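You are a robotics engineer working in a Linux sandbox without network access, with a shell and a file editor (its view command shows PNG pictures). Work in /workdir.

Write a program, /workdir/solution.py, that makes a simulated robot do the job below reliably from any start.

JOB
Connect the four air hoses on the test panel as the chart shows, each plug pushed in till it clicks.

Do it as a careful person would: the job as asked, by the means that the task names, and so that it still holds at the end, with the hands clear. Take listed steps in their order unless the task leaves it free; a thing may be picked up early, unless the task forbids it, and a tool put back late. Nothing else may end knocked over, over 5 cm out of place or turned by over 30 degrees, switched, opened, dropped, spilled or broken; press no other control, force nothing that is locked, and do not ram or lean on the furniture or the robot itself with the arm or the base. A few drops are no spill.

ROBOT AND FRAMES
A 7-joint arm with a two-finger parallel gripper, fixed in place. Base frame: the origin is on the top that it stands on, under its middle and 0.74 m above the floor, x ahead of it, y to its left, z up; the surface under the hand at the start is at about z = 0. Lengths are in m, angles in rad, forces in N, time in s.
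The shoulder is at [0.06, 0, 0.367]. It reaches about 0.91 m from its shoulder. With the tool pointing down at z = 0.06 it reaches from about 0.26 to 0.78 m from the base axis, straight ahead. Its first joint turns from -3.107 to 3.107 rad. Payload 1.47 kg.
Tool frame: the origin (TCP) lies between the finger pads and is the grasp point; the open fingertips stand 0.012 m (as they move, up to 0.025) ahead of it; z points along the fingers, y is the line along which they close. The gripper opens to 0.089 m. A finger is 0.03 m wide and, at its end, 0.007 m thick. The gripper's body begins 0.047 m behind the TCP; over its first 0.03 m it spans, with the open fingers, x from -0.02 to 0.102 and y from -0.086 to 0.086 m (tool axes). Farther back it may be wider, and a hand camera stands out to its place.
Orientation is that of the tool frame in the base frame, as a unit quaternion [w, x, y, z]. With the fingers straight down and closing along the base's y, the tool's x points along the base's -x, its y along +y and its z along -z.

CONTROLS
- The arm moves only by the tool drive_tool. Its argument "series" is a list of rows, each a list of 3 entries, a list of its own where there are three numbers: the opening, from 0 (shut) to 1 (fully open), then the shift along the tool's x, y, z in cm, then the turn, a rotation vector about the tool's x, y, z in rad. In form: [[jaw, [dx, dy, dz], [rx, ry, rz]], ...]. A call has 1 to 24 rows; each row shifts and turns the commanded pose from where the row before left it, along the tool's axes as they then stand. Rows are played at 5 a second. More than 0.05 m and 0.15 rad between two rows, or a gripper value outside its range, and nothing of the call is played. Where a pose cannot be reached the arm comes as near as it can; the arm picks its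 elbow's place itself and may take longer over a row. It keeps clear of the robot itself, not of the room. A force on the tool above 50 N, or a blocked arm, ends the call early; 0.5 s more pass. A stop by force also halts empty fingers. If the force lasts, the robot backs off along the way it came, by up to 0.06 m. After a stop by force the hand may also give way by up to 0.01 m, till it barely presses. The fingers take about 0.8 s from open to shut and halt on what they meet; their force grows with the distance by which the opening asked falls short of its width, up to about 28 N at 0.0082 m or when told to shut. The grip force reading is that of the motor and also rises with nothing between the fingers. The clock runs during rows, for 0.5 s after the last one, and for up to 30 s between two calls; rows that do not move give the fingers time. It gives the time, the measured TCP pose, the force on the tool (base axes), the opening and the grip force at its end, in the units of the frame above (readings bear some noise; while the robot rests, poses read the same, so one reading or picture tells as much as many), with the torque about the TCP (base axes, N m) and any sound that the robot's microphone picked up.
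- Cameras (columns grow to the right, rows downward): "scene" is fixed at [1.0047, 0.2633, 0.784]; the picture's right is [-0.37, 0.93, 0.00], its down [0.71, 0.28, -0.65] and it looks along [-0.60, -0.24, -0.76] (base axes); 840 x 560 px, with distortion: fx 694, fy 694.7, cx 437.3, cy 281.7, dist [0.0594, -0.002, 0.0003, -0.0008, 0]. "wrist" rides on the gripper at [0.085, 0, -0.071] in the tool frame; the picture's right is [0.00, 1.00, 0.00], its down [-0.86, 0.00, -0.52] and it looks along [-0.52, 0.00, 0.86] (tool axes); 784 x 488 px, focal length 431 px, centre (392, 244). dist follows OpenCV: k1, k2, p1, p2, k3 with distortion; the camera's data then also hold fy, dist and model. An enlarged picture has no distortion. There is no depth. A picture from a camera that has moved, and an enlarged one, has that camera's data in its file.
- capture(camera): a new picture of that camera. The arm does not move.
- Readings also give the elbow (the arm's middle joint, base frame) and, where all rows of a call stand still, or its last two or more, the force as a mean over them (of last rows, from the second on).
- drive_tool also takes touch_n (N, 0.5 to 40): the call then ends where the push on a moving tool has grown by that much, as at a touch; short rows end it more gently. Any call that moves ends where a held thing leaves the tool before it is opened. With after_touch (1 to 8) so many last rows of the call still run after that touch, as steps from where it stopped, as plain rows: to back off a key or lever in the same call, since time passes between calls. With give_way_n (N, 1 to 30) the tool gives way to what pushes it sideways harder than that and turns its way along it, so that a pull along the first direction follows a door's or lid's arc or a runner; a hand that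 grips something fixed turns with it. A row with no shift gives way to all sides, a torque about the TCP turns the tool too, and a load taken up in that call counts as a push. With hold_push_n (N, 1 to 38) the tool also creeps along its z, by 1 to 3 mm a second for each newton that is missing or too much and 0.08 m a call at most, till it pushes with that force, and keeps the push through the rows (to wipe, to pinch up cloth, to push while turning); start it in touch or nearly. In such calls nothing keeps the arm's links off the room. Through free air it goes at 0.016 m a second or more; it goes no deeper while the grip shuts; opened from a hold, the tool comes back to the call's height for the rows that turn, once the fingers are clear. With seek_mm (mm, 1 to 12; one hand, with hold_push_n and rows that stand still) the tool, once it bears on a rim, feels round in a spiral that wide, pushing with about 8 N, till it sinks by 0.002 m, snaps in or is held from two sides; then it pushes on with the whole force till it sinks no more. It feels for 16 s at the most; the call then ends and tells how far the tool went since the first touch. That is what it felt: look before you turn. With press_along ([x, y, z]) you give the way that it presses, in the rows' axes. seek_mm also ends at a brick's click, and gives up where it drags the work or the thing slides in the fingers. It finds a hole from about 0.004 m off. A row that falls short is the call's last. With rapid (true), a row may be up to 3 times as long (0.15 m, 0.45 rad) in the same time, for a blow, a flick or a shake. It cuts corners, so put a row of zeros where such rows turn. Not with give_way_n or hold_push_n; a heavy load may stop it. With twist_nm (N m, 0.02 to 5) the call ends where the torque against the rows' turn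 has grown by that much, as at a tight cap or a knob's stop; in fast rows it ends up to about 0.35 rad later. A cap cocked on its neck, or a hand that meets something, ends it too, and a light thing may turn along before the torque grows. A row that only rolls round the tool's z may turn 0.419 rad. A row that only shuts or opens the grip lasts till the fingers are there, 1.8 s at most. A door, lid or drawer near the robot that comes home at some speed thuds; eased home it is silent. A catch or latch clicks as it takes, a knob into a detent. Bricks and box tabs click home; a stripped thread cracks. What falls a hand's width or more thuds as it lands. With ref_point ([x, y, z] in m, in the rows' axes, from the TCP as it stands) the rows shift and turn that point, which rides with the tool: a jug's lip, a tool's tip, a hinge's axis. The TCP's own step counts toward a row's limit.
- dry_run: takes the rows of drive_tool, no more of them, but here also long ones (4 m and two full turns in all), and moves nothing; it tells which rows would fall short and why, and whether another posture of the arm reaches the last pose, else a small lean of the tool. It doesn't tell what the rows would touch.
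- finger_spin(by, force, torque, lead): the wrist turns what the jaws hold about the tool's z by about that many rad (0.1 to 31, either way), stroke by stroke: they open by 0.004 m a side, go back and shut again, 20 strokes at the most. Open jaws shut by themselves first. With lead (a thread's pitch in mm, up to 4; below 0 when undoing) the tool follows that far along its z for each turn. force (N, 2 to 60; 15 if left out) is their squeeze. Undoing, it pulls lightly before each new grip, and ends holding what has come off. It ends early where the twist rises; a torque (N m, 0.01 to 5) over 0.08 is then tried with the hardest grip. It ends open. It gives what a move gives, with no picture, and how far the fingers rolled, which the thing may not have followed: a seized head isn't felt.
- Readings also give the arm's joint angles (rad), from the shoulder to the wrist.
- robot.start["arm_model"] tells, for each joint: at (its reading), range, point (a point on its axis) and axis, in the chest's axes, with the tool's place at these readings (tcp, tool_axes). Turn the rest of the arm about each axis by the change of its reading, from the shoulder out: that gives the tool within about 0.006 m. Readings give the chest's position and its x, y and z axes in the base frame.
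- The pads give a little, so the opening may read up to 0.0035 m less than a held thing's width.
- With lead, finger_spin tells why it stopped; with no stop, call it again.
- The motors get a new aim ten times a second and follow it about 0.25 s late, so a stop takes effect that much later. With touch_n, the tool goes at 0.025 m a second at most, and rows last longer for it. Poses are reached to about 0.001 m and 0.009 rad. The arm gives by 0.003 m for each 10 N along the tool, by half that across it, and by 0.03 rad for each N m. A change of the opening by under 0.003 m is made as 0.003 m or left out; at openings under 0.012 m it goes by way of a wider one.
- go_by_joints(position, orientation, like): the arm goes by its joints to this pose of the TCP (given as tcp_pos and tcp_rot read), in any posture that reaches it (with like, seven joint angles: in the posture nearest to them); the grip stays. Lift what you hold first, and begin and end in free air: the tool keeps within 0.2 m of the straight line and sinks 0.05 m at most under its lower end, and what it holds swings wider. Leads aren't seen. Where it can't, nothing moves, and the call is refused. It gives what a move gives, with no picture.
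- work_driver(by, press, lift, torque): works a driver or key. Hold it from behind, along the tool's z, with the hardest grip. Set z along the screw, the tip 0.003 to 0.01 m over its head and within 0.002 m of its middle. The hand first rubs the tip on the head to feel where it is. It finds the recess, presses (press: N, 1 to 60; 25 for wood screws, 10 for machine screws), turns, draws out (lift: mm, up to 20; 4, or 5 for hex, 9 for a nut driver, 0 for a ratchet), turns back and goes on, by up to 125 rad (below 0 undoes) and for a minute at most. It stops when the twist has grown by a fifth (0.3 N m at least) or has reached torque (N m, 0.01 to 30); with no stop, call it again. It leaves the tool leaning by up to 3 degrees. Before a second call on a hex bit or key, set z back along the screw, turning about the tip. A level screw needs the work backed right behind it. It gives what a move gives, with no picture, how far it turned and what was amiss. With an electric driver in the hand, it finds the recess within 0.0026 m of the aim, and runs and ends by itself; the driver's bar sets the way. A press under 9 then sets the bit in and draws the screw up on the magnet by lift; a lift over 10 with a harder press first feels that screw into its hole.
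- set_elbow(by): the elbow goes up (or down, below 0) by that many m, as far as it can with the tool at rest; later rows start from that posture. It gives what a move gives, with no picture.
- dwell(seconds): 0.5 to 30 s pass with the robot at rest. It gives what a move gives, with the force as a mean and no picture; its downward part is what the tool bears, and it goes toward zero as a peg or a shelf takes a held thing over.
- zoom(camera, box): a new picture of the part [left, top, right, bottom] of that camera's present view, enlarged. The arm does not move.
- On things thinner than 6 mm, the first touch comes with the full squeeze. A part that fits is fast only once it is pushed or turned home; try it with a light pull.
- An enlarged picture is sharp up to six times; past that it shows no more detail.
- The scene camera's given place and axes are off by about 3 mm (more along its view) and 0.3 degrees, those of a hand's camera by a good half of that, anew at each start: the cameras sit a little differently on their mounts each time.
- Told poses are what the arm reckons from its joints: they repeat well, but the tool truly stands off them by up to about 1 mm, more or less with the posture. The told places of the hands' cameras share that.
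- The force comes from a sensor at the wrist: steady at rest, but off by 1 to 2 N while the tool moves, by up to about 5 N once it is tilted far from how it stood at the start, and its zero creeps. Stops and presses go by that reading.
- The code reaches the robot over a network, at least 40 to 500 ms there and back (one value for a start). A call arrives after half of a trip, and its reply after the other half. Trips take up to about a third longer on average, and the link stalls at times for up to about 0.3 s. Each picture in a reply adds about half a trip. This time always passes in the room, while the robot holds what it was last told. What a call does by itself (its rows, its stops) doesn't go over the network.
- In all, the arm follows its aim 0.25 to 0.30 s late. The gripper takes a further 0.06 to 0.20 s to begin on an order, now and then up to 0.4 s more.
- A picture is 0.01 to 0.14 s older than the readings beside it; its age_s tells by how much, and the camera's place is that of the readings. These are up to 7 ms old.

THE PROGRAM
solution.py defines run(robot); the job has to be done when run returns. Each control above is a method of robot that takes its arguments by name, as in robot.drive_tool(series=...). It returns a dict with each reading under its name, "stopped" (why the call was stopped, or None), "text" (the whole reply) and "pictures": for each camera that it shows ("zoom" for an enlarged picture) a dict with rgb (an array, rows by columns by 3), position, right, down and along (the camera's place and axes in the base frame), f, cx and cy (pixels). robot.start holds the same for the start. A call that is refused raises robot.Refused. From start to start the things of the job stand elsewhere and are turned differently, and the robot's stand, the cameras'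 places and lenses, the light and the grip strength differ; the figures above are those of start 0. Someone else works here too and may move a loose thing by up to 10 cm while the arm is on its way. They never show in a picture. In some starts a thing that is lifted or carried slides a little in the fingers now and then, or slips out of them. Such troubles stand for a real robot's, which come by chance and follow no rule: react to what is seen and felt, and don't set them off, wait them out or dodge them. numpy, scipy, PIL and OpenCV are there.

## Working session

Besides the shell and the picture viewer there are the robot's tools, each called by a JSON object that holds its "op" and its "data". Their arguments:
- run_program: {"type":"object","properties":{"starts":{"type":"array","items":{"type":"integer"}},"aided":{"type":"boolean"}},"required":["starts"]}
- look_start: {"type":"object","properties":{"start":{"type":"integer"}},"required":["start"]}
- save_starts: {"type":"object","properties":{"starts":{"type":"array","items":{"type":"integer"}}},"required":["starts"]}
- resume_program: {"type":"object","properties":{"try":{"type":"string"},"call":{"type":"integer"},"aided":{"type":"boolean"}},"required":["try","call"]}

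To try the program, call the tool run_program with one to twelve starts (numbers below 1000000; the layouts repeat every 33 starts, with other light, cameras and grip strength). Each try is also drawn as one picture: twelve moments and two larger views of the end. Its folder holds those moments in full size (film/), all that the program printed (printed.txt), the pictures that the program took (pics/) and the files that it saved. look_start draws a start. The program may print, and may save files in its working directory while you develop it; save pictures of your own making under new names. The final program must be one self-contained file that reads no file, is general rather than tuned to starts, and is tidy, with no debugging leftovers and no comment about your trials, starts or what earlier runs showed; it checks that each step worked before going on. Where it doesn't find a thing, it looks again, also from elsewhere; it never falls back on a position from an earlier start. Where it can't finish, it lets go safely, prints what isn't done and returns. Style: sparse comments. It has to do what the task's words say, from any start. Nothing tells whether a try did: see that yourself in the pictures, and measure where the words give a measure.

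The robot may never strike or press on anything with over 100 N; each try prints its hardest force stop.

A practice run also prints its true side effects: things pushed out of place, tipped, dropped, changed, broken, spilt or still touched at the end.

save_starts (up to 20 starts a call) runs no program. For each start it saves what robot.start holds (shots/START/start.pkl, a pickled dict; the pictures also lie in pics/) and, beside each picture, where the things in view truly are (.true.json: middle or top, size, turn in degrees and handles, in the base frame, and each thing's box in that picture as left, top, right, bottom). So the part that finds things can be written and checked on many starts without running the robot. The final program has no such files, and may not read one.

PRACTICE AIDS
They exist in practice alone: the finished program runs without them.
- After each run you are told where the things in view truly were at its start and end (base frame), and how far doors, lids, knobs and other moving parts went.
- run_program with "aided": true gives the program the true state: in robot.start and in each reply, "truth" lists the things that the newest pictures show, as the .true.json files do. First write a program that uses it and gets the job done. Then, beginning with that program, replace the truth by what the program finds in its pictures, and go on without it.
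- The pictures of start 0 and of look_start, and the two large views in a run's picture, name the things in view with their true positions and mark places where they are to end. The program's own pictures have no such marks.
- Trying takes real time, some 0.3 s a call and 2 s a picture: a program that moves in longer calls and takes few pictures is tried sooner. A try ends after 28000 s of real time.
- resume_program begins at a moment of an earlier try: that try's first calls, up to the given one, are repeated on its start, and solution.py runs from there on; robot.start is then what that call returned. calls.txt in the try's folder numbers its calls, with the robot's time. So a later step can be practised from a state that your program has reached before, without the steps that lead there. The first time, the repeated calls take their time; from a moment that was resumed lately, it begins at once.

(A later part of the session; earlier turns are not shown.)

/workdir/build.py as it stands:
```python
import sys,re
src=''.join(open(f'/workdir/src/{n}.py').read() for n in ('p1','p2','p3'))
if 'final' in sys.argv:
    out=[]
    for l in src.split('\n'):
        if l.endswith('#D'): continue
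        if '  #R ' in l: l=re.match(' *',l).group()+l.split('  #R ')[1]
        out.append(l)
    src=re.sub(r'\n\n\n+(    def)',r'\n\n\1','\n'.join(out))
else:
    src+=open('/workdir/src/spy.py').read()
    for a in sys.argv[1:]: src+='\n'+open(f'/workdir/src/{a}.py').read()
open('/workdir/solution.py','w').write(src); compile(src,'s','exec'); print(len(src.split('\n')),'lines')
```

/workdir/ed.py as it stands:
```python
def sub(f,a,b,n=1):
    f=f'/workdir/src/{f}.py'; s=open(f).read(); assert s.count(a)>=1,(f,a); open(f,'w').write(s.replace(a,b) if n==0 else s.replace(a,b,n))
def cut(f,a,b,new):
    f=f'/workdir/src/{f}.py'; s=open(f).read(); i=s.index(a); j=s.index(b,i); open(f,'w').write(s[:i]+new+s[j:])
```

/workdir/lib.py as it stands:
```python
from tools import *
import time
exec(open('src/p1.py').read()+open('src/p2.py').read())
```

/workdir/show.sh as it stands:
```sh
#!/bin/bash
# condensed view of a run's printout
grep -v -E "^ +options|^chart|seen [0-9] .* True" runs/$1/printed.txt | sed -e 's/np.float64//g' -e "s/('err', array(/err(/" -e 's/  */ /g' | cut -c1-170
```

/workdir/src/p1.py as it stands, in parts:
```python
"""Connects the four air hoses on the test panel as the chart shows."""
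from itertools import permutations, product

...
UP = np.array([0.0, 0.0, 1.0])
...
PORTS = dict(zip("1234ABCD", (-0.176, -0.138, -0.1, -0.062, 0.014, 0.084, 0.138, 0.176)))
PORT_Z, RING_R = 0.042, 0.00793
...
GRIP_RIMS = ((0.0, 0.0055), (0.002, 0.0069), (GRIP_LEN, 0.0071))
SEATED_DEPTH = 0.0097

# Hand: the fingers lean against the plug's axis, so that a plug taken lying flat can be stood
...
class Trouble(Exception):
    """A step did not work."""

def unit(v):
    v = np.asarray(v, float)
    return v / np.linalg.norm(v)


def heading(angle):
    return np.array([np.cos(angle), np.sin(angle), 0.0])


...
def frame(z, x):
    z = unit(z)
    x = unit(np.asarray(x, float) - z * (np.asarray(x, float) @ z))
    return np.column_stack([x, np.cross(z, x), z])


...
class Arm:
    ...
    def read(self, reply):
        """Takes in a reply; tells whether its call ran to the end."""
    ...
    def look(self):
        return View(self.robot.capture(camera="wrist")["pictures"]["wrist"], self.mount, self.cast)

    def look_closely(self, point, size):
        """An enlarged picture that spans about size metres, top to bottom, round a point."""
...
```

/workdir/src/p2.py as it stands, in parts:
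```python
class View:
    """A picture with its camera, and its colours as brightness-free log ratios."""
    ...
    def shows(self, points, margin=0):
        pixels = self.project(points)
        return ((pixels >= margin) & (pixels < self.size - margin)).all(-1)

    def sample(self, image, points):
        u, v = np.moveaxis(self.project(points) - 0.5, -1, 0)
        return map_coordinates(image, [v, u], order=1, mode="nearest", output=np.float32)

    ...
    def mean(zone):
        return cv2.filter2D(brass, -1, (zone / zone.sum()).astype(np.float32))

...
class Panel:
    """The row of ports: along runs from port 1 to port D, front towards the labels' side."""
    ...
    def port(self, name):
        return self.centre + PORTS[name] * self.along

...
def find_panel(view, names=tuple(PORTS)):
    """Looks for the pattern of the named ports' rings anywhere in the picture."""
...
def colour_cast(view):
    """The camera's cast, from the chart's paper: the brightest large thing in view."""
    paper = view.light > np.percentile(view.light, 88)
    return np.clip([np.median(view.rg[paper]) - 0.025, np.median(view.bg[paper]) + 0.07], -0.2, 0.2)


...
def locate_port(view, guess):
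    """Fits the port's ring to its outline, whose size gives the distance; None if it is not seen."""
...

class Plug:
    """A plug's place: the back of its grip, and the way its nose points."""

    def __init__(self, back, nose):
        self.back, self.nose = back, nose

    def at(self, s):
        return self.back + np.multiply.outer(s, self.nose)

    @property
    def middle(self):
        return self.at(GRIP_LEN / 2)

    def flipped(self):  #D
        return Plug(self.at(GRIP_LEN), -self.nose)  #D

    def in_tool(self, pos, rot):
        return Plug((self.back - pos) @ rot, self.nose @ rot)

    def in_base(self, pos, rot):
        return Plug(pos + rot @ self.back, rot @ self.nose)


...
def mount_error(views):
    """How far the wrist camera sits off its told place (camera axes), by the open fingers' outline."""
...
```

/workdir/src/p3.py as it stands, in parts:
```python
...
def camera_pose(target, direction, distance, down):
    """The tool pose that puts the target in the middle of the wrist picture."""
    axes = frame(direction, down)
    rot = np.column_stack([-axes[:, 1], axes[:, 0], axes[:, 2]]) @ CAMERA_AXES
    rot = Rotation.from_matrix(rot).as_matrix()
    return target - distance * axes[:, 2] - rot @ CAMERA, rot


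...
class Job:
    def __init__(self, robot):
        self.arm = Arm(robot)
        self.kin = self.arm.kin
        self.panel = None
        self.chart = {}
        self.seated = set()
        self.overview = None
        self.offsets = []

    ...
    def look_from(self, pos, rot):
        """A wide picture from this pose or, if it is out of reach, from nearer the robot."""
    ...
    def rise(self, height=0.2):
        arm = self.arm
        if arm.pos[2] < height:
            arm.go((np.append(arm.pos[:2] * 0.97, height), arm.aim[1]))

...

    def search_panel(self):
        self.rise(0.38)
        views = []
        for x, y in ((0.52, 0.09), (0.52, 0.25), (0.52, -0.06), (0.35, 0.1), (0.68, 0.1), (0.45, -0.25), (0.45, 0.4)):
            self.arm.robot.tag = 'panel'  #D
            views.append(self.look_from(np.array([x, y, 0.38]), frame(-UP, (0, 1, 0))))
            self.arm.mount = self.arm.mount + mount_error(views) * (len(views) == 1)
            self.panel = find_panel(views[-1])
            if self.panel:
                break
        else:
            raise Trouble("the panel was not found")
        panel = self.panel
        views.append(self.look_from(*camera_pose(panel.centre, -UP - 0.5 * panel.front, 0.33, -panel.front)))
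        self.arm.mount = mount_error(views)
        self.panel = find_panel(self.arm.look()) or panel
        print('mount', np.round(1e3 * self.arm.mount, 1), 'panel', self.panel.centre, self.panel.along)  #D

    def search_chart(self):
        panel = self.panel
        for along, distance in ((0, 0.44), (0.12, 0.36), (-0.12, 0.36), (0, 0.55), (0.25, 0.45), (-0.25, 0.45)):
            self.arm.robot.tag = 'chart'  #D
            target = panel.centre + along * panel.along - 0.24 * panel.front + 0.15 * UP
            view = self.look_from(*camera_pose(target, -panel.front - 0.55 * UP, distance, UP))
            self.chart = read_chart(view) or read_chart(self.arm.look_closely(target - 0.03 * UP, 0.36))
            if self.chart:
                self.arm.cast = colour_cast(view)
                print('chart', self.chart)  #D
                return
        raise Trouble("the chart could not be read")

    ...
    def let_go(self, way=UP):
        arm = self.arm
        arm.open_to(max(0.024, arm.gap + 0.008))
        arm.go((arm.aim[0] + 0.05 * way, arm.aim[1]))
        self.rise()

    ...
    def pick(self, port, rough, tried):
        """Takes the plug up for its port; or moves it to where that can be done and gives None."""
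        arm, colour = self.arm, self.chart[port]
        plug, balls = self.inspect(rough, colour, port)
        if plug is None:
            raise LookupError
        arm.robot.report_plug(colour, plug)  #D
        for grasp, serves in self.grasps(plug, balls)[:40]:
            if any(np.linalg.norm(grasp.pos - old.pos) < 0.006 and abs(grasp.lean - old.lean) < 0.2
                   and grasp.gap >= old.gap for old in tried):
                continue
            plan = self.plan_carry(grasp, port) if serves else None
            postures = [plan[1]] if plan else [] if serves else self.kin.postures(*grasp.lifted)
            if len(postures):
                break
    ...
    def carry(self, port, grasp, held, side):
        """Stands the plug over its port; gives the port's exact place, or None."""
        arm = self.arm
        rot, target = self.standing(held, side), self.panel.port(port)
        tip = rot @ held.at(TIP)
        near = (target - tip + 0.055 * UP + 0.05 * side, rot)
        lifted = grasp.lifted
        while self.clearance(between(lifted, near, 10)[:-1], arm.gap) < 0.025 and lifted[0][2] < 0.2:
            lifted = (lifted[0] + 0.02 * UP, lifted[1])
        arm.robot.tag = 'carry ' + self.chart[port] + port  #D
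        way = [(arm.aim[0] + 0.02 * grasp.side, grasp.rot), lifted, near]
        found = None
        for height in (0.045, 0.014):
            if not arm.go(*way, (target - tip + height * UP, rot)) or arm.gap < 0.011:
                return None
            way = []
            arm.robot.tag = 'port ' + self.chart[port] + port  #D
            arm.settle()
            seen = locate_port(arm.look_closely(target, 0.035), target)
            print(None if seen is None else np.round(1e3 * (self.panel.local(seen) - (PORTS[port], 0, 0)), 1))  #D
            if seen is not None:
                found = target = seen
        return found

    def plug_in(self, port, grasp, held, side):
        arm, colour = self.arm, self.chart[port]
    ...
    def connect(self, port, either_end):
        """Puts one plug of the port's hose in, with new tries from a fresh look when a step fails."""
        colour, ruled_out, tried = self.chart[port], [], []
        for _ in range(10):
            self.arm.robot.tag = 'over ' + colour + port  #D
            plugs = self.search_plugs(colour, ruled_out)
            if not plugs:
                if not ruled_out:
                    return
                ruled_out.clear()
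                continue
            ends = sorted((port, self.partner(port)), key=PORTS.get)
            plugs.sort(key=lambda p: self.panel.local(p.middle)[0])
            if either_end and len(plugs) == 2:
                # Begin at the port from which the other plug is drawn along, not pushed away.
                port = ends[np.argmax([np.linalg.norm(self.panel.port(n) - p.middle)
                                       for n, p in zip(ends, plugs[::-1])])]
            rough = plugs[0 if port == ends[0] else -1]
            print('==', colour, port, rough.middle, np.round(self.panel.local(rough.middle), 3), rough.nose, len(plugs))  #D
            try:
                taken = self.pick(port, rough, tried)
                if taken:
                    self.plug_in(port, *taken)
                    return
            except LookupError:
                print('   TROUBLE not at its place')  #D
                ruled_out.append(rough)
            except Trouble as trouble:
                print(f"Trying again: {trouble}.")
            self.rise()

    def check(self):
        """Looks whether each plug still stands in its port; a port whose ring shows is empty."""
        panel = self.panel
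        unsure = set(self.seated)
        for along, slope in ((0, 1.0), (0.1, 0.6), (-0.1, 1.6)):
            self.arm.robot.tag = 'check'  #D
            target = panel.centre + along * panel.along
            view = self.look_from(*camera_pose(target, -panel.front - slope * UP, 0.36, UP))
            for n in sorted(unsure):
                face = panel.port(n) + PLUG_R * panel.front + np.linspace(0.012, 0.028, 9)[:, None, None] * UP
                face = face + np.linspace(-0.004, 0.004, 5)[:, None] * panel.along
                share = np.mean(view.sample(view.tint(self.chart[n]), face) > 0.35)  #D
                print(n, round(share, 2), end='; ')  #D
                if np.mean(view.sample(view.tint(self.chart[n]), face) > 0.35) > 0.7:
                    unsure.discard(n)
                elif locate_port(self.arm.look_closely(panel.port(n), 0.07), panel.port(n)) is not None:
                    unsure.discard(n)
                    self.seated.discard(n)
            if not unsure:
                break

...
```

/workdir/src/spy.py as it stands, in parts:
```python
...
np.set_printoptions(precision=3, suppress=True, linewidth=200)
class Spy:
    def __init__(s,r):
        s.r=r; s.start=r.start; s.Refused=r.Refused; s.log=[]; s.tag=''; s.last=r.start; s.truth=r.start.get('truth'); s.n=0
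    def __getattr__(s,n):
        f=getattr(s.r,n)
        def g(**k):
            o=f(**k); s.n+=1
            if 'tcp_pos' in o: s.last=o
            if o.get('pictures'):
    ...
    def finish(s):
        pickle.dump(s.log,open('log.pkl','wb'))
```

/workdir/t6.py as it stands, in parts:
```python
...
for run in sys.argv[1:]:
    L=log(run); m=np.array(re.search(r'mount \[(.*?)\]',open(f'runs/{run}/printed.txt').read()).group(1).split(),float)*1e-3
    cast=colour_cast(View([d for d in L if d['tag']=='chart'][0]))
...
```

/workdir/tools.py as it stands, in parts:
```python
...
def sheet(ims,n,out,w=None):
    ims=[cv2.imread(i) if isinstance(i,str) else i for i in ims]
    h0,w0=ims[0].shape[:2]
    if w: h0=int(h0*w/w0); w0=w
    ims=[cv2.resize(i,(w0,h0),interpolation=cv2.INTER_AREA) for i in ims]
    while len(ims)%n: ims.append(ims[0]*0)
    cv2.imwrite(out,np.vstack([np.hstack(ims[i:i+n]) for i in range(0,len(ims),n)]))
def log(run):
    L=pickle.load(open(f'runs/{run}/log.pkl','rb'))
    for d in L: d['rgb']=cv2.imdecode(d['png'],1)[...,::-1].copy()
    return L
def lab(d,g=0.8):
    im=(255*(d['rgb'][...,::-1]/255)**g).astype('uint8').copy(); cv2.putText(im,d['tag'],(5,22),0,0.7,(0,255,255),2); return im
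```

View /workdir/tmp/a.png

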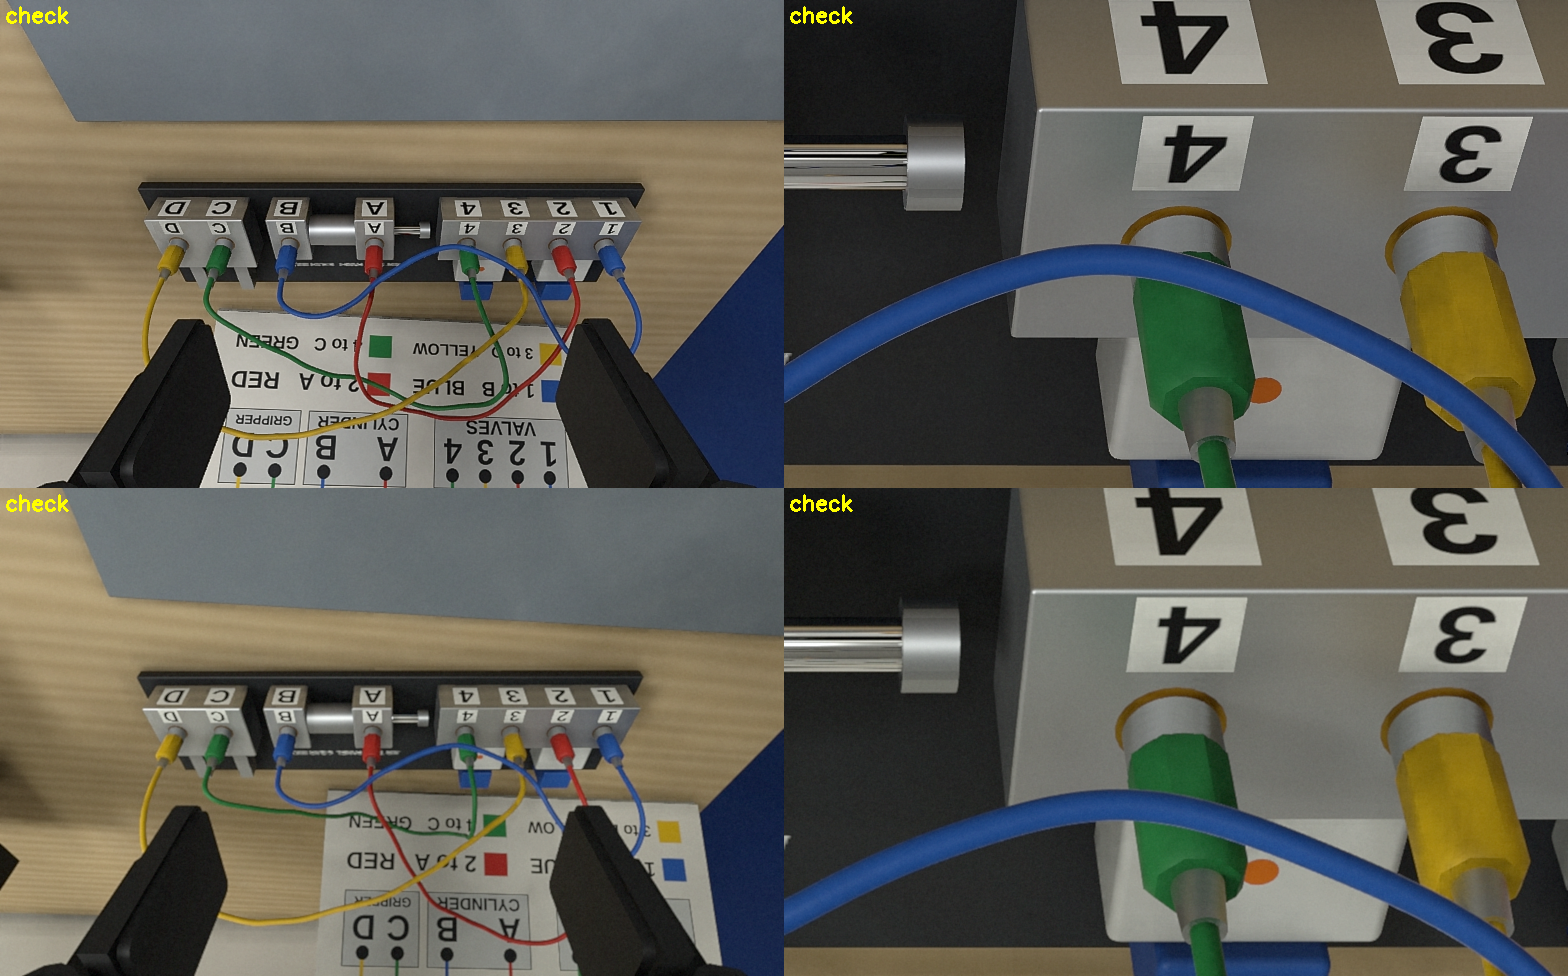

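```bash
cd /workdir; cat > t5.py <<'E'
from lib import *
ims=[]
for r,tag in (('013_start2','green4'),('013_start9','red2')):
    L=log(r); i=[k for k,d in enumerate(L) if d['tag']=='look '+tag][0]
    print([(d['n'],d['tag'],d['cam'],[t['centre'] for t in d['truth'] if t['name']==tag[:-1]+' hose plug']) for d in L[i-2:i+5]])
    ims+=[lab(d) for d in (L[i-2],L[i+1],L[i+2])]
sheet(ims,3,'tmp/a.png',560)
E
python t5.py
```

```text
[(136, 'over green4', 'wrist', [[0.728, 0.082, 0.016], [0.397, -0.048, 0.052]]), (137, 'over green4', 'zoom', [[0.728, 0.082, 0.016], [0.397, -0.048, 0.052]]), (142, 'look green4', 'zoom', [[0.728, 0.082, 0.016], [0.397, -0.048, 0.052]]), (146, 'look green4', 'zoom', [[0.728, 0.082, 0.016], [0.397, -0.048, 0.052]]), (151, 'held green4', 'zoom', [[0.733, 0.088, 0.016], [0.397, -0.048, 0.052]]), (157, 'over green4', 'wrist', [[0.733, 0.088, 0.016], [0.397, -0.048, 0.052]]), (158, 'over green4', 'zoom', [[0.733, 0.088, 0.016], [0.397, -0.048, 0.052]])]
[(51, 'over red2', 'wrist', [[0.828, 0.186, 0.016], [0.506, 0.062, 0.052]]), (52, 'over red2', 'zoom', [[0.828, 0.186, 0.016], [0.506, 0.062, 0.052]]), (57, 'look red2', 'zoom', [[0.828, 0.186, 0.016], [0.506, 0.062, 0.052]]), (60, 'look red2', 'zoom', [[0.828, 0.186, 0.016], [0.506, 0.062, 0.052]]), (71, 'over red2', 'wrist', [[0.844, 0.193, 0.016], [0.506, 0.062, 0.052]]), (72, 'over red2', 'zoom', [[0.844, 0.193, 0.016], [0.506, 0.062, 0.052]]), (76, 'look red2', 'zoom', [[0.844, 0.193, 0.016], [0.506, 0.062, 0.052]])]
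```

View /workdir/tmp/a.png

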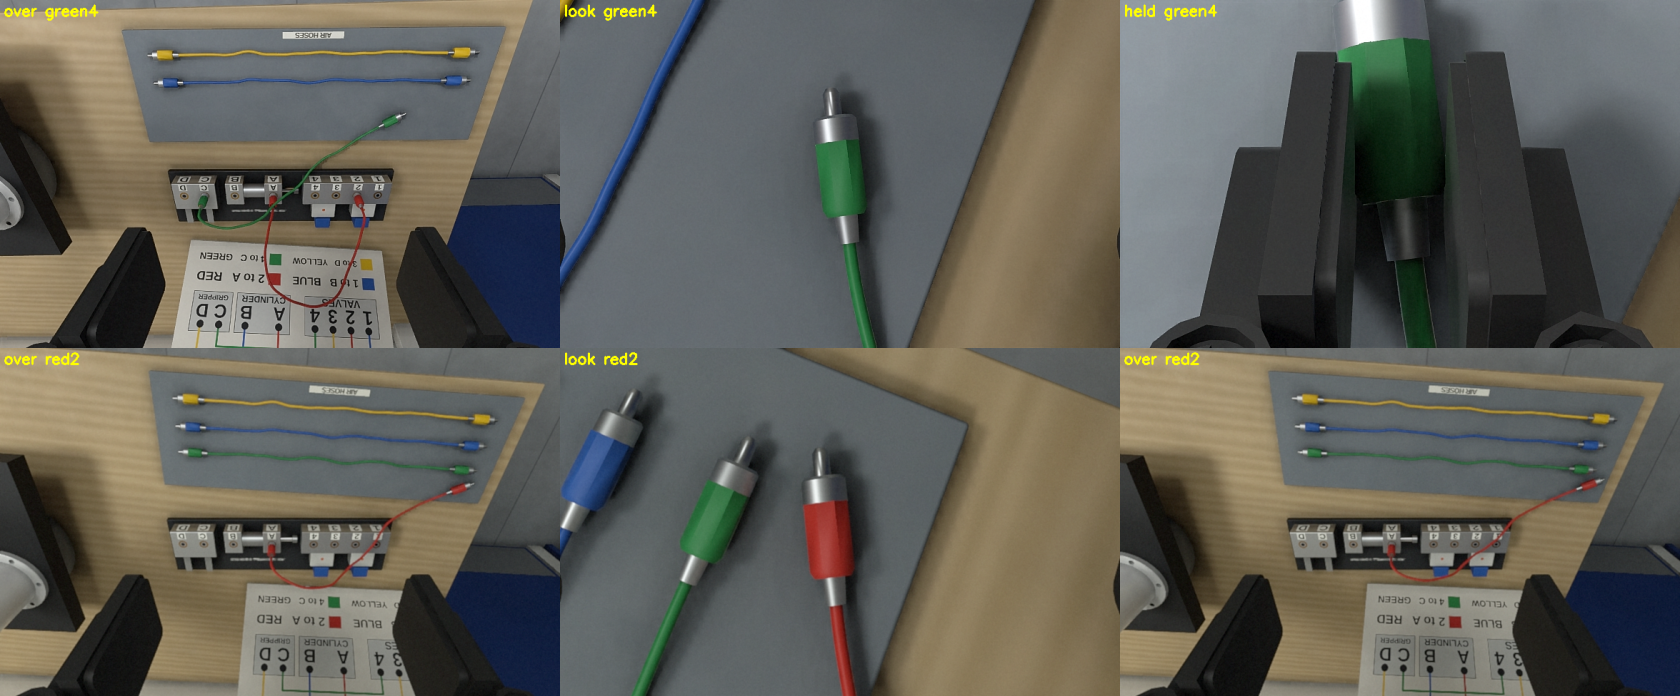

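```bash
cd /workdir; python - <<'E'
from ed import *
sub('p2','''class Plug:''','''def is_empty(view, guess):
    """Whether a port shows its whole ring and the dark hole in it."""
    centre = locate_port(view, guess)
    if centre is None:
        return False
    spokes = np.array([heading(a) for a in np.linspace(0, 2 * np.pi, 36, endpoint=False)])
    band, hole = centre + 0.78 * RING_R * spokes, centre + 0.001 * spokes
    return (np.mean(view.sample(-view.bg, band) > 0.3) > 0.75 and np.median(view.sample(-view.bg, hole)) < 0.3
            and np.median(view.sample(view.light, hole)) < np.median(view.sample(view.light, band)))


class Plug:''')
sub('p3',"elif locate_port(self.arm.look_closely(panel.port(n), 0.07), panel.port(n)) is not None:","elif is_empty(self.arm.look_closely(panel.port(n), 0.07), panel.port(n)):")
cut('p3','    def search_panel(self):','    def search_chart','''    def search_panel(self):
        """Finds the panel by its empty ports, and on the way how the camera sits on the hand."""
        arm, names, views = self.arm, [n for n in PORTS if n not in self.seated], []
        self.rise(0.38)
        for x, y in ((0.52, 0.09), (0.52, 0.25), (0.52, -0.06), (0.35, 0.1), (0.68, 0.1), (0.45, -0.25), (0.45, 0.4)):
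            self.arm.robot.tag = 'panel'  #D
            views.append(self.look_from(np.array([x, y, 0.38]), frame(-UP, (0, 1, 0))))
            panel = find_panel(views[-1], names)
            if panel:
                break
        else:
            raise Trouble("the panel was not found")
        self.panel = panel
        views.append(self.look_from(*camera_pose(panel.centre, -UP - 0.5 * panel.front, 0.33, -panel.front)))
        arm.mount = mount_error(views)
        self.panel = find_panel(arm.look(), names) or panel
        print('mount', np.round(1e3 * self.arm.mount, 1), 'panel', self.panel.centre, self.panel.along)  #D

''')
sub('p3','''                found = target = seen
        return found
''','''                found = target = seen
        self.panel_in_doubt = found is None
        return found
''')
sub('p3','''        self.panel = None
''','''        self.panel, self.panel_in_doubt = None, False
''')
sub('p3','''        for _ in range(10):
            self.arm.robot.tag = 'over ' + colour + port  #D
''','''        for _ in range(10):
            if self.panel_in_doubt and len(PORTS) - len(self.seated) >= 4:
                self.panel_in_doubt = False
                with suppress(Trouble):
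                    self.search_panel()
            self.arm.robot.tag = 'over ' + colour + port  #D
''')
sub('p1','from itertools','from contextlib import suppress\nfrom itertools')
sub('spy','''class Spy:''','''import builtins,io,re
LINES=io.StringIO()
def print(*a,**k): builtins.print(*a,**k,file=LINES)
class Spy:''')
sub('spy','''        pickle.dump(s.log,open('log.pkl','wb'))''','''        pickle.dump(s.log,open('log.pkl','wb')); t=LINES.getvalue(); open('debug.txt','w').write(t)
        builtins.print('seated',t.count('SEATED'),{k:t.count(k) for k in ('Trying','TROUBLE','STOP','HEARD','short','regrip','way of','put down','try 1 0','Stopped') if k in t})
        globals()['print']=builtins.print''')
E
sed -i 's#runs/$1/printed.txt#runs/$1/debug.txt#' show.sh; sed -i 's#printed.txt#debug.txt#' t6.py
cat > t5.py <<'E'
from lib import *
import re
# empty test: on open ports at insertion, on seated ports at the check
for r in ('013_start2','013_start9','013_start3'):
    L=log(r); txt=open(f'runs/{r}/printed.txt').read()
    m=np.array(re.search(r'mount \[(.*?)\]',txt).group(1).split(),float)*1e-3
    g=re.search(r'panel \[(.*?)\] \[(.*?)\]',txt); c=np.array(g.group(1).split(),float); a=np.array(g.group(2).split(),float)
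    P=Panel(c,np.arctan2(a[1],a[0])); cast=colour_cast(View([d for d in L if d['tag']=='chart'][0]))
    out=[]
    for d in L:
        if d['cam']=='zoom' and d['tag'].startswith(('check','port')):
            v=View(d,m,cast)
            for n in PORTS:
                if v.shows(P.port(n),100): out.append(d['tag'][0]+n+str(int(is_empty(v,P.port(n)))))
    print('\n',out)
E
python t5.py | sed 's/ *ring [0-9]* [0-9.]*//g'; python build.py
```

```text
 
 ['p21', 'p21', 'pA1', 'pA1', 'pC1', 'pC1', 'p41', 'p41', 'pB1', 'pB1', 'p31', 'p31', 'p11', 'p11', 'pD1', 'pD1', 'c30', 'c40']
 
 ['pA1', 'pA1', 'p21', 'p21', 'pC1', 'pC1', 'p41', 'p41', 'pB1', 'pB1', 'p31', 'p31', 'p11', 'p11', 'pD1', 'pD1', 'c30', 'c40']
 
 ['p21', 'p21', 'pA1', 'pA1', 'pC1', 'pC1', 'p41', 'p41', 'pB1', 'pB1', 'p31', 'p31', 'p11', 'p11', 'pD1', 'pD1', 'c30', 'c40', 'p40', 'p40', 'c20', 'c30', 'c40', 'c20', 'c30', 'c40', 'c20', 'c30', 'c40']
1245 lines
```

{"op": "run_program", "data": {"starts": [11,12,13,14,15,16,17,18], "aided": true}}

```text
start 11: the program ran to its end; ended at 398 s after 335 calls; force stops 0; side effects: none; picture: runs/014_start11/film.png
truly, at the start (base frame, m): blue air hose middle [0.466, 0.195, 0.012]; blue hose plug middle [0.694, 0.198, 0.016], turned -89.0 degrees; blue hose plug middle [0.238, 0.192, 0.016], turned -89.0 degrees; red air hose middle [0.467, 0.113, 0.012]; red hose plug middle [0.695, 0.116, 0.016], turned -89.0 degrees; red hose plug middle [0.239, 0.11, 0.016], turned -89.0 degrees; yellow air hose middle [0.465, 0.236, 0.012]; yellow hose plug middle [0.693, 0.239, 0.016], turned -89.0 degrees; yellow hose plug middle [0.238, 0.233, 0.016], turned -89.0 degrees; green air hose middle [0.467, 0.154, 0.012]; green hose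 plug middle [0.694, 0.157, 0.016], turned -89.0 degrees; green hose plug middle [0.239, 0.151, 0.016], turned -89.0 degrees; air test panel middle [0.519, -0.026, 0.021], turned 180.0 degrees; hose chart middle [0.481, -0.251, 0.133], turned -171.0 degrees; hose board middle [0.466, 0.18, 0.005], turned -179.0 degrees
truly, at the end (base frame, m): blue air hose middle [0.582, 0.001, 0.101]; blue hose plug middle [0.695, -0.001, 0.052], turned -23.0 degrees; blue hose plug middle [0.435, 0.0, 0.053], turned 114.0 degrees; red air hose middle [0.56, -0.06, 0.135]; red hose plug middle [0.657, -0.001, 0.052], turned -68.0 degrees; red hose plug middle [0.505, -0.001, 0.052], turned 68.0 degrees; yellow air hose middle [0.469, -0.033, 0.14]; yellow hose plug middle [0.619, -0.001, 0.052], turned -68.0 degrees; yellow hose plug middle [0.343, 0.0, 0.053], turned 68.0 degrees; green air hose middle [0.467, -0.056, 0.135]; green hose plug middle [0.581, -0.001, 0.052], turned -68.0 degrees; green hose plug middle [0.381, 0.0, 0.053], turned 68.0 degrees; air test panel middle [0.519, -0.026, 0.021], turned 180.0 degrees; hose board middle [0.466, 0.18, 0.005], turned -179.0 degrees; hose chart middle [0.481, -0.251, 0.133], turned -171.0 degrees
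seated 8 {}
All four hoses are connected.

start 12: the program ran to its end; ended at 344 s after 323 calls; force stops 0; side effects: none; picture: runs/014_start12/film.png
truly, at the start (base frame, m): blue air hose middle [0.53, 0.235, 0.012]; blue hose plug middle [0.757, 0.228, 0.016], turned -92.0 degrees; blue hose plug middle [0.302, 0.242, 0.016], turned -92.0 degrees; red air hose middle [0.527, 0.154, 0.012]; red hose plug middle [0.755, 0.146, 0.016], turned -92.0 degrees; red hose plug middle [0.3, 0.16, 0.016], turned -92.0 degrees; yellow air hose middle [0.531, 0.276, 0.012]; yellow hose plug middle [0.759, 0.269, 0.016], turned -92.0 degrees; yellow hose plug middle [0.303, 0.283, 0.016], turned -92.0 degrees; green air hose middle [0.528, 0.194, 0.012]; green hose plug middle [0.756, 0.187, 0.016], turned -92.0 degrees; green hose plug middle [0.301, 0.201, 0.016], turned -92.0 degrees; hose chart middle [0.595, -0.193, 0.133], turned -173.0 degrees; air test panel middle [0.528, 0.023, 0.021], turned 176.0 degrees
truly, at the end (base frame, m): blue air hose middle [0.589, 0.009, 0.135]; blue hose plug middle [0.705, 0.035, 0.052], turned -27.0 degrees; blue hose plug middle [0.446, 0.055, 0.053], turned 109.0 degrees; red air hose middle [0.567, -0.011, 0.141]; red hose plug middle [0.667, 0.038, 0.052], turned -71.0 degrees; red hose plug middle [0.515, 0.05, 0.052], turned 64.0 degrees; yellow air hose middle [0.479, 0.017, 0.139]; yellow hose plug middle [0.629, 0.041, 0.052], turned -73.0 degrees; yellow hose plug middle [0.354, 0.062, 0.052], turned 64.0 degrees; green air hose middle [0.515, -0.008, 0.091]; green hose plug middle [0.591, 0.044, 0.052], turned -27.0 degrees; green hose plug middle [0.392, 0.059, 0.052], turned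 109.0 degrees; hose board middle [0.529, 0.22, 0.005], turned 178.0 degrees; air test panel middle [0.528, 0.023, 0.021], turned 176.0 degrees; hose chart middle [0.595, -0.193, 0.133], turned -173.0 degrees
seated 8 {}
All four hoses are connected.

start 13: the program ran to its end; ended at 421 s after 333 calls; force stops 0; side effects: none; picture: runs/014_start13/film.png
truly, at the start (base frame, m): blue air hose middle [0.453, 0.087, 0.012]; blue hose plug middle [0.68, 0.069, 0.016], turned -95.0 degrees; blue hose plug middle [0.226, 0.105, 0.016], turned -95.0 degrees; red air hose middle [0.447, 0.005, 0.012]; red hose plug middle [0.674, -0.013, 0.016], turned -95.0 degrees; red hose plug middle [0.22, 0.023, 0.016], turned -95.0 degrees; yellow air hose middle [0.456, 0.128, 0.012]; yellow hose plug middle [0.683, 0.11, 0.016], turned -95.0 degrees; yellow hose plug middle [0.229, 0.146, 0.016], turned -95.0 degrees; green air hose middle [0.45, 0.046, 0.012]; green hose plug middle [0.677, 0.028, 0.016], turned -95.0 degrees; green hose plug middle [0.223, 0.064, 0.016], turned -95.0 degrees; hose board middle [0.452, 0.072, 0.005], turned 175.0 degrees
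truly, at the end (base frame, m): blue air hose middle [0.583, -0.105, 0.105]; blue hose plug middle [0.698, -0.094, 0.052], turned -21.0 degrees; blue hose plug middle [0.438, -0.1, 0.052], turned 113.0 degrees; red air hose middle [0.565, -0.158, 0.134]; red hose plug middle [0.66, -0.095, 0.052], turned -66.0 degrees; red hose plug middle [0.508, -0.098, 0.052], turned 70.0 degrees; yellow air hose middle [0.473, -0.136, 0.136]; yellow hose plug middle [0.622, -0.096, 0.052], turned -66.0 degrees; yellow hose plug middle [0.346, -0.102, 0.052], turned 70.0 degrees; green air hose middle [0.472, -0.157, 0.132]; green hose plug middle [0.584, -0.097, 0.052], turned -66.0 degrees; green hose plug middle [0.384, -0.101, 0.052], turned 69.0 degrees; hose board middle [0.452, 0.072, 0.005], turned 175.0 degrees; air test panel middle [0.523, -0.124, 0.021], turned -179.0 degrees; hose chart middle [0.506, -0.344, 0.133], turned -178.0 degrees
seated 8 {}
All four hoses are connected.

start 14: the program ran to its end; ended at 349 s after 320 calls; force stops 0; side effects: none; picture: runs/014_start14/film.png
truly, at the start (base frame, m): blue air hose middle [0.457, 0.242, 0.012]; blue hose plug middle [0.685, 0.246, 0.016], turned -89.0 degrees; blue hose plug middle [0.229, 0.237, 0.016], turned -89.0 degrees; red air hose middle [0.459, 0.16, 0.012]; red hose plug middle [0.686, 0.164, 0.016], turned -89.0 degrees; red hose plug middle [0.231, 0.155, 0.016], turned -89.0 degrees; yellow air hose middle [0.456, 0.283, 0.012]; yellow hose plug middle [0.684, 0.287, 0.016], turned -89.0 degrees; yellow hose plug middle [0.229, 0.278, 0.016], turned -89.0 degrees; green air hose middle [0.458, 0.201, 0.012]; green hose plug middle [0.686, 0.205, 0.016],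 turned -89.0 degrees; green hose plug middle [0.23, 0.196, 0.016], turned -89.0 degrees; hose chart middle [0.501, -0.214, 0.133], turned -173.0 degrees; air test panel middle [0.42, 0.03, 0.021], turned -174.0 degrees
truly, at the end (base frame, m): blue air hose middle [0.481, 0.064, 0.106]; blue hose plug middle [0.592, 0.074, 0.052], turned -17.0 degrees; blue hose plug middle [0.334, 0.048, 0.052], turned 119.0 degrees; red air hose middle [0.466, 0.004, 0.142]; red hose plug middle [0.554, 0.07, 0.052], turned -62.0 degrees; red hose plug middle [0.403, 0.054, 0.052], turned 74.0 degrees; yellow air hose middle [0.369, 0.018, 0.138]; yellow hose plug middle [0.516, 0.066, 0.052], turned -62.0 degrees; yellow hose plug middle [0.242, 0.038, 0.052], turned 62.0 degrees; green air hose middle [0.412, 0.0, 0.084]; green hose plug middle [0.479, 0.062, 0.052], turned -17.0 degrees; green hose plug middle [0.28, 0.042, 0.053], turned 119.0 degrees; hose board middle [0.457, 0.227, 0.005], turned -179.0 degrees; air test panel middle [0.42, 0.03, 0.021], turned -174.0 degrees; hose chart middle [0.501, -0.214, 0.133], turned -173.0 degrees
seated 8 {}
All four hoses are connected.

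start 15: the program ran to its end; ended at 368 s after 343 calls; force stops 0; side effects: none; picture: runs/014_start15/film.png
truly, at the start (base frame, m): blue air hose middle [0.512, 0.194, 0.012]; blue hose plug middle [0.74, 0.196, 0.016], turned -90.0 degrees; blue hose plug middle [0.284, 0.192, 0.016], turned -90.0 degrees; red air hose middle [0.513, 0.112, 0.012]; red hose plug middle [0.741, 0.114, 0.016], turned -90.0 degrees; red hose plug middle [0.285, 0.11, 0.016], turned -90.0 degrees; yellow air hose middle [0.512, 0.235, 0.012]; yellow hose plug middle [0.74, 0.237, 0.016], turned -90.0 degrees; yellow hose plug middle [0.284, 0.233, 0.016], turned -90.0 degrees; green air hose middle [0.513, 0.153, 0.012]; green hose plug middle [0.74, 0.155, 0.016], turned -90.0 degrees; green hose plug middle [0.285, 0.151, 0.016], turned -90.0 degrees; hose board middle [0.512, 0.179, 0.005], turned -180.0 degrees; air test panel middle [0.526, -0.009, 0.021], turned 177.0 degrees
truly, at the end (base frame, m): blue air hose middle [0.59, 0.014, 0.101]; blue hose plug middle [0.703, 0.009, 0.052], turned -26.0 degrees; blue hose plug middle [0.444, 0.021, 0.052], turned 110.0 degrees; red air hose middle [0.562, -0.051, 0.119]; red hose plug middle [0.665, 0.011, 0.052], turned -70.0 degrees; red hose plug middle [0.513, 0.018, 0.052], turned 64.0 degrees; yellow air hose middle [0.471, 0.018, 0.112]; yellow hose plug middle [0.627, 0.013, 0.052], turned -71.0 degrees; yellow hose plug middle [0.352, 0.025, 0.052], turned 65.0 degrees; green air hose middle [0.515, -0.04, 0.089]; green hose plug middle [0.589, 0.014, 0.052], turned -26.0 degrees; green hose plug middle [0.39, 0.023, 0.052], turned 111.0 degrees; air test panel middle [0.526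, -0.009, 0.021], turned 177.0 degrees; hose board middle [0.512, 0.179, 0.005], turned -180.0 degrees; hose chart middle [0.637, -0.247, 0.133], turned -166.0 degrees
seated 8 {}
All four hoses are connected.

start 16: the program ran to its end; ended at 376 s after 341 calls; force stops 0; side effects: none; picture: runs/014_start16/film.png
truly, at the start (base frame, m): blue air hose middle [0.552, 0.138, 0.012]; blue hose plug middle [0.78, 0.138, 0.016], turned -90.0 degrees; blue hose plug middle [0.325, 0.138, 0.016], turned -90.0 degrees; red air hose middle [0.552, 0.056, 0.012]; red hose plug middle [0.78, 0.056, 0.016], turned -90.0 degrees; red hose plug middle [0.325, 0.056, 0.016], turned -90.0 degrees; yellow air hose middle [0.553, 0.179, 0.012]; yellow hose plug middle [0.78, 0.179, 0.016], turned -90.0 degrees; yellow hose plug middle [0.325, 0.179, 0.016], turned -90.0 degrees; green air hose middle [0.552, 0.097, 0.012]; green hose plug middle [0.78, 0.097, 0.016], turned -90.0 degrees; green hose plug middle [0.325, 0.097, 0.016], turned -90.0 degrees; hose board middle [0.552, 0.123, 0.005], turned 180.0 degrees
truly, at the end (base frame, m): blue air hose middle [0.653, -0.083, 0.137]; blue hose plug middle [0.765, -0.041, 0.052], turned -19.0 degrees; blue hose plug middle [0.506, -0.06, 0.052], turned 117.0 degrees; red air hose middle [0.634, -0.104, 0.144]; red hose plug middle [0.727, -0.043, 0.052], turned -63.0 degrees; red hose plug middle [0.575, -0.055, 0.052], turned 72.0 degrees; yellow air hose middle [0.545, -0.09, 0.141]; yellow hose plug middle [0.689, -0.046, 0.052], turned -64.0 degrees; yellow hose plug middle [0.414, -0.067, 0.052], turned 72.0 degrees; green air hose middle [0.583, -0.111, 0.087]; green hose plug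 middle [0.651, -0.049, 0.052], turned -19.0 degrees; green hose plug middle [0.452, -0.064, 0.052], turned 118.0 degrees; hose board middle [0.552, 0.123, 0.005], turned 180.0 degrees; air test panel middle [0.591, -0.08, 0.021], turned -176.0 degrees; hose chart middle [0.55, -0.28, 0.133], turned 180.0 degrees
seated 8 {}
All four hoses are connected.

start 17: the program ran to its end; ended at 429 s after 373 calls; force stops 0; side effects: none; picture: runs/014_start17/film.png
truly, at the start (base frame, m): blue air hose middle [0.636, 0.187, 0.012]; blue hose plug middle [0.864, 0.194, 0.016], turned -88.0 degrees; blue hose plug middle [0.408, 0.179, 0.016], turned -88.0 degrees; red air hose middle [0.639, 0.105, 0.012]; red hose plug middle [0.867, 0.112, 0.016], turned -88.0 degrees; red hose plug middle [0.411, 0.097, 0.016], turned -88.0 degrees; yellow air hose middle [0.635, 0.228, 0.012]; yellow hose plug middle [0.862, 0.235, 0.016], turned -88.0 degrees; yellow hose plug middle [0.407, 0.22, 0.016], turned -88.0 degrees; green air hose middle [0.638, 0.146, 0.012]; green hose plug middle [0.865, 0.153, 0.016], turned -88.0 degrees; green hose plug middle [0.41, 0.138, 0.016], turned -88.0 degrees; hose board middle [0.637, 0.172, 0.005], turned -178.0 degrees
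truly, at the end (base frame, m): blue air hose middle [0.633, 0.008, 0.1]; blue hose plug middle [0.745, 0.013, 0.052], turned -21.0 degrees; blue hose plug middle [0.485, 0.004, 0.052], turned 116.0 degrees; red air hose middle [0.653, -0.058, 0.106]; red hose plug middle [0.707, 0.012, 0.052], turned -21.0 degrees; red hose plug middle [0.555, 0.007, 0.052], turned 115.0 degrees; yellow air hose middle [0.522, -0.032, 0.137]; yellow hose plug middle [0.669, 0.01, 0.052], turned -66.0 degrees; yellow hose plug middle [0.393, 0.0, 0.053], turned 69.0 degrees; green air hose middle [0.56, -0.052, 0.094]; green hose plug middle [0.631, 0.009, 0.052], turned -20.0 degrees; green hose plug middle [0.431, 0.002, 0.053], turned 115.0 degrees; hose board middle [0.637, 0.172, 0.005], turned -178.0 degrees; air test panel middle [0.57, -0.019, 0.021], turned -178.0 degrees; hose chart middle [0.505, -0.22, 0.133], turned -177.0 degrees
seated 8 {'Trying': 1, 'try 1 0': 1}
All four hoses are connected.

start 18: the program ran to its end; ended at 429 s after 359 calls; force stops 0; side effects: none; picture: runs/014_start18/film.png
truly, at the start (base frame, m): blue air hose middle [0.607, 0.259, 0.012]; blue hose plug middle [0.835, 0.258, 0.016], turned -90.0 degrees; blue hose plug middle [0.379, 0.26, 0.016], turned -90.0 degrees; red air hose middle [0.607, 0.177, 0.012]; red hose plug middle [0.835, 0.176, 0.016], turned -90.0 degrees; red hose plug middle [0.379, 0.178, 0.016], turned -90.0 degrees; yellow air hose middle [0.607, 0.3, 0.012]; yellow hose plug middle [0.835, 0.299, 0.016], turned -90.0 degrees; yellow hose plug middle [0.38, 0.301, 0.016], turned -90.0 degrees; green air hose middle [0.607, 0.218, 0.012]; green hose plug middle [0.835, 0.217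, 0.016], turned -90.0 degrees; green hose plug middle [0.379, 0.219, 0.016], turned -90.0 degrees; hose board middle [0.607, 0.244, 0.005], turned 180.0 degrees
truly, at the end (base frame, m): blue air hose middle [0.634, 0.058, 0.102]; blue hose plug middle [0.745, 0.054, 0.052], turned -11.0 degrees; blue hose plug middle [0.485, 0.058, 0.052], turned 112.0 degrees; red air hose middle [0.615, 0.003, 0.147]; red hose plug middle [0.707, 0.055, 0.052], turned -68.0 degrees; red hose plug middle [0.555, 0.057, 0.052], turned 68.0 degrees; yellow air hose middle [0.519, 0.032, 0.144]; yellow hose plug middle [0.669, 0.055, 0.052], turned -69.0 degrees; yellow hose plug middle [0.393, 0.06, 0.053], turned 67.0 degrees; green air hose middle [0.559, 0.006, 0.124]; green hose plug middle [0.631, 0.056, 0.052], turned -24.0 degrees; green hose plug middle [0.431, 0.059, 0.053], turned 112.0 degrees; hose board middle [0.607, 0.244, 0.005], turned 180.0 degrees; air test panel middle [0.569, 0.031, 0.021], turned 179.0 degrees; hose chart middle [0.609, -0.193, 0.133], turned -170.0 degrees
seated 8 {'Trying': 1}
All four hoses are connected.
```

```bash
cd /workdir; python - <<'E'
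from ed import *
sub('p1','SEATED_DEPTH = 0.0097\n','')
sub('p1','''def unit(v):''','''class NotThere(Trouble):
    """A close look showed no plug where one seemed to be."""


def unit(v):''')
sub('p3','''            raise LookupError
''','''            raise NotThere(f"the {colour} plug is not where it seemed to be")
''')
sub('p3','''            except LookupError:
                print('   TROUBLE not at its place')  #D
                ruled_out.append(rough)
            except Trouble as trouble:
                print(f"Trying again: {trouble}.")
            self.rise()
''','''            except Trouble as trouble:
                print(f"Trying again: {trouble}.")
                if isinstance(trouble, NotThere):
                    ruled_out.append(rough)
            self.rise()
''')
sub('p3','''    except Trouble as trouble:
        print(f"Stopped: {trouble}.")
''','''    except (Trouble, robot.Refused) as trouble:
        print(f"Stopped: {trouble}.")
        job.let_go()
''')
E
cat > src/drops.py <<'E'
_get=Spy.__getattr__
def _with_drops(s,n):
    g=_get(s,n)
    if n!='drive_tool': return g
    def h(**k):
        if 'rng' not in s.__dict__: s.rng=np.random.default_rng(int(abs(s.start['pictures']['wrist']['rgb'].astype(int).sum()))%99991); s.drops=0
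        if s.tag.startswith('carry') and len(k['series'])>6 and s.drops<3 and s.rng.random()<0.3:
            i=int(s.rng.integers(2,len(k['series'])+1)); s.drops+=1
            g(series=k['series'][:i]); z=[0,0,0]
            g(series=[[0.3,z,z]]); o=g(series=[[0,z,z]])
            print('   TESTDROP',s.n,s.tag,i,len(k['series']),o['tcp_pos'],o['finger_gap']); o['stopped']='test'; return o
        return g(**k)
    return h
Spy.__getattr__=_with_drops
E
sed -i "s/'Trying','TROUBLE'/'TESTDROP','Trying','not where'/" src/spy.py; python build.py drops
```

```text
1263 lines
```

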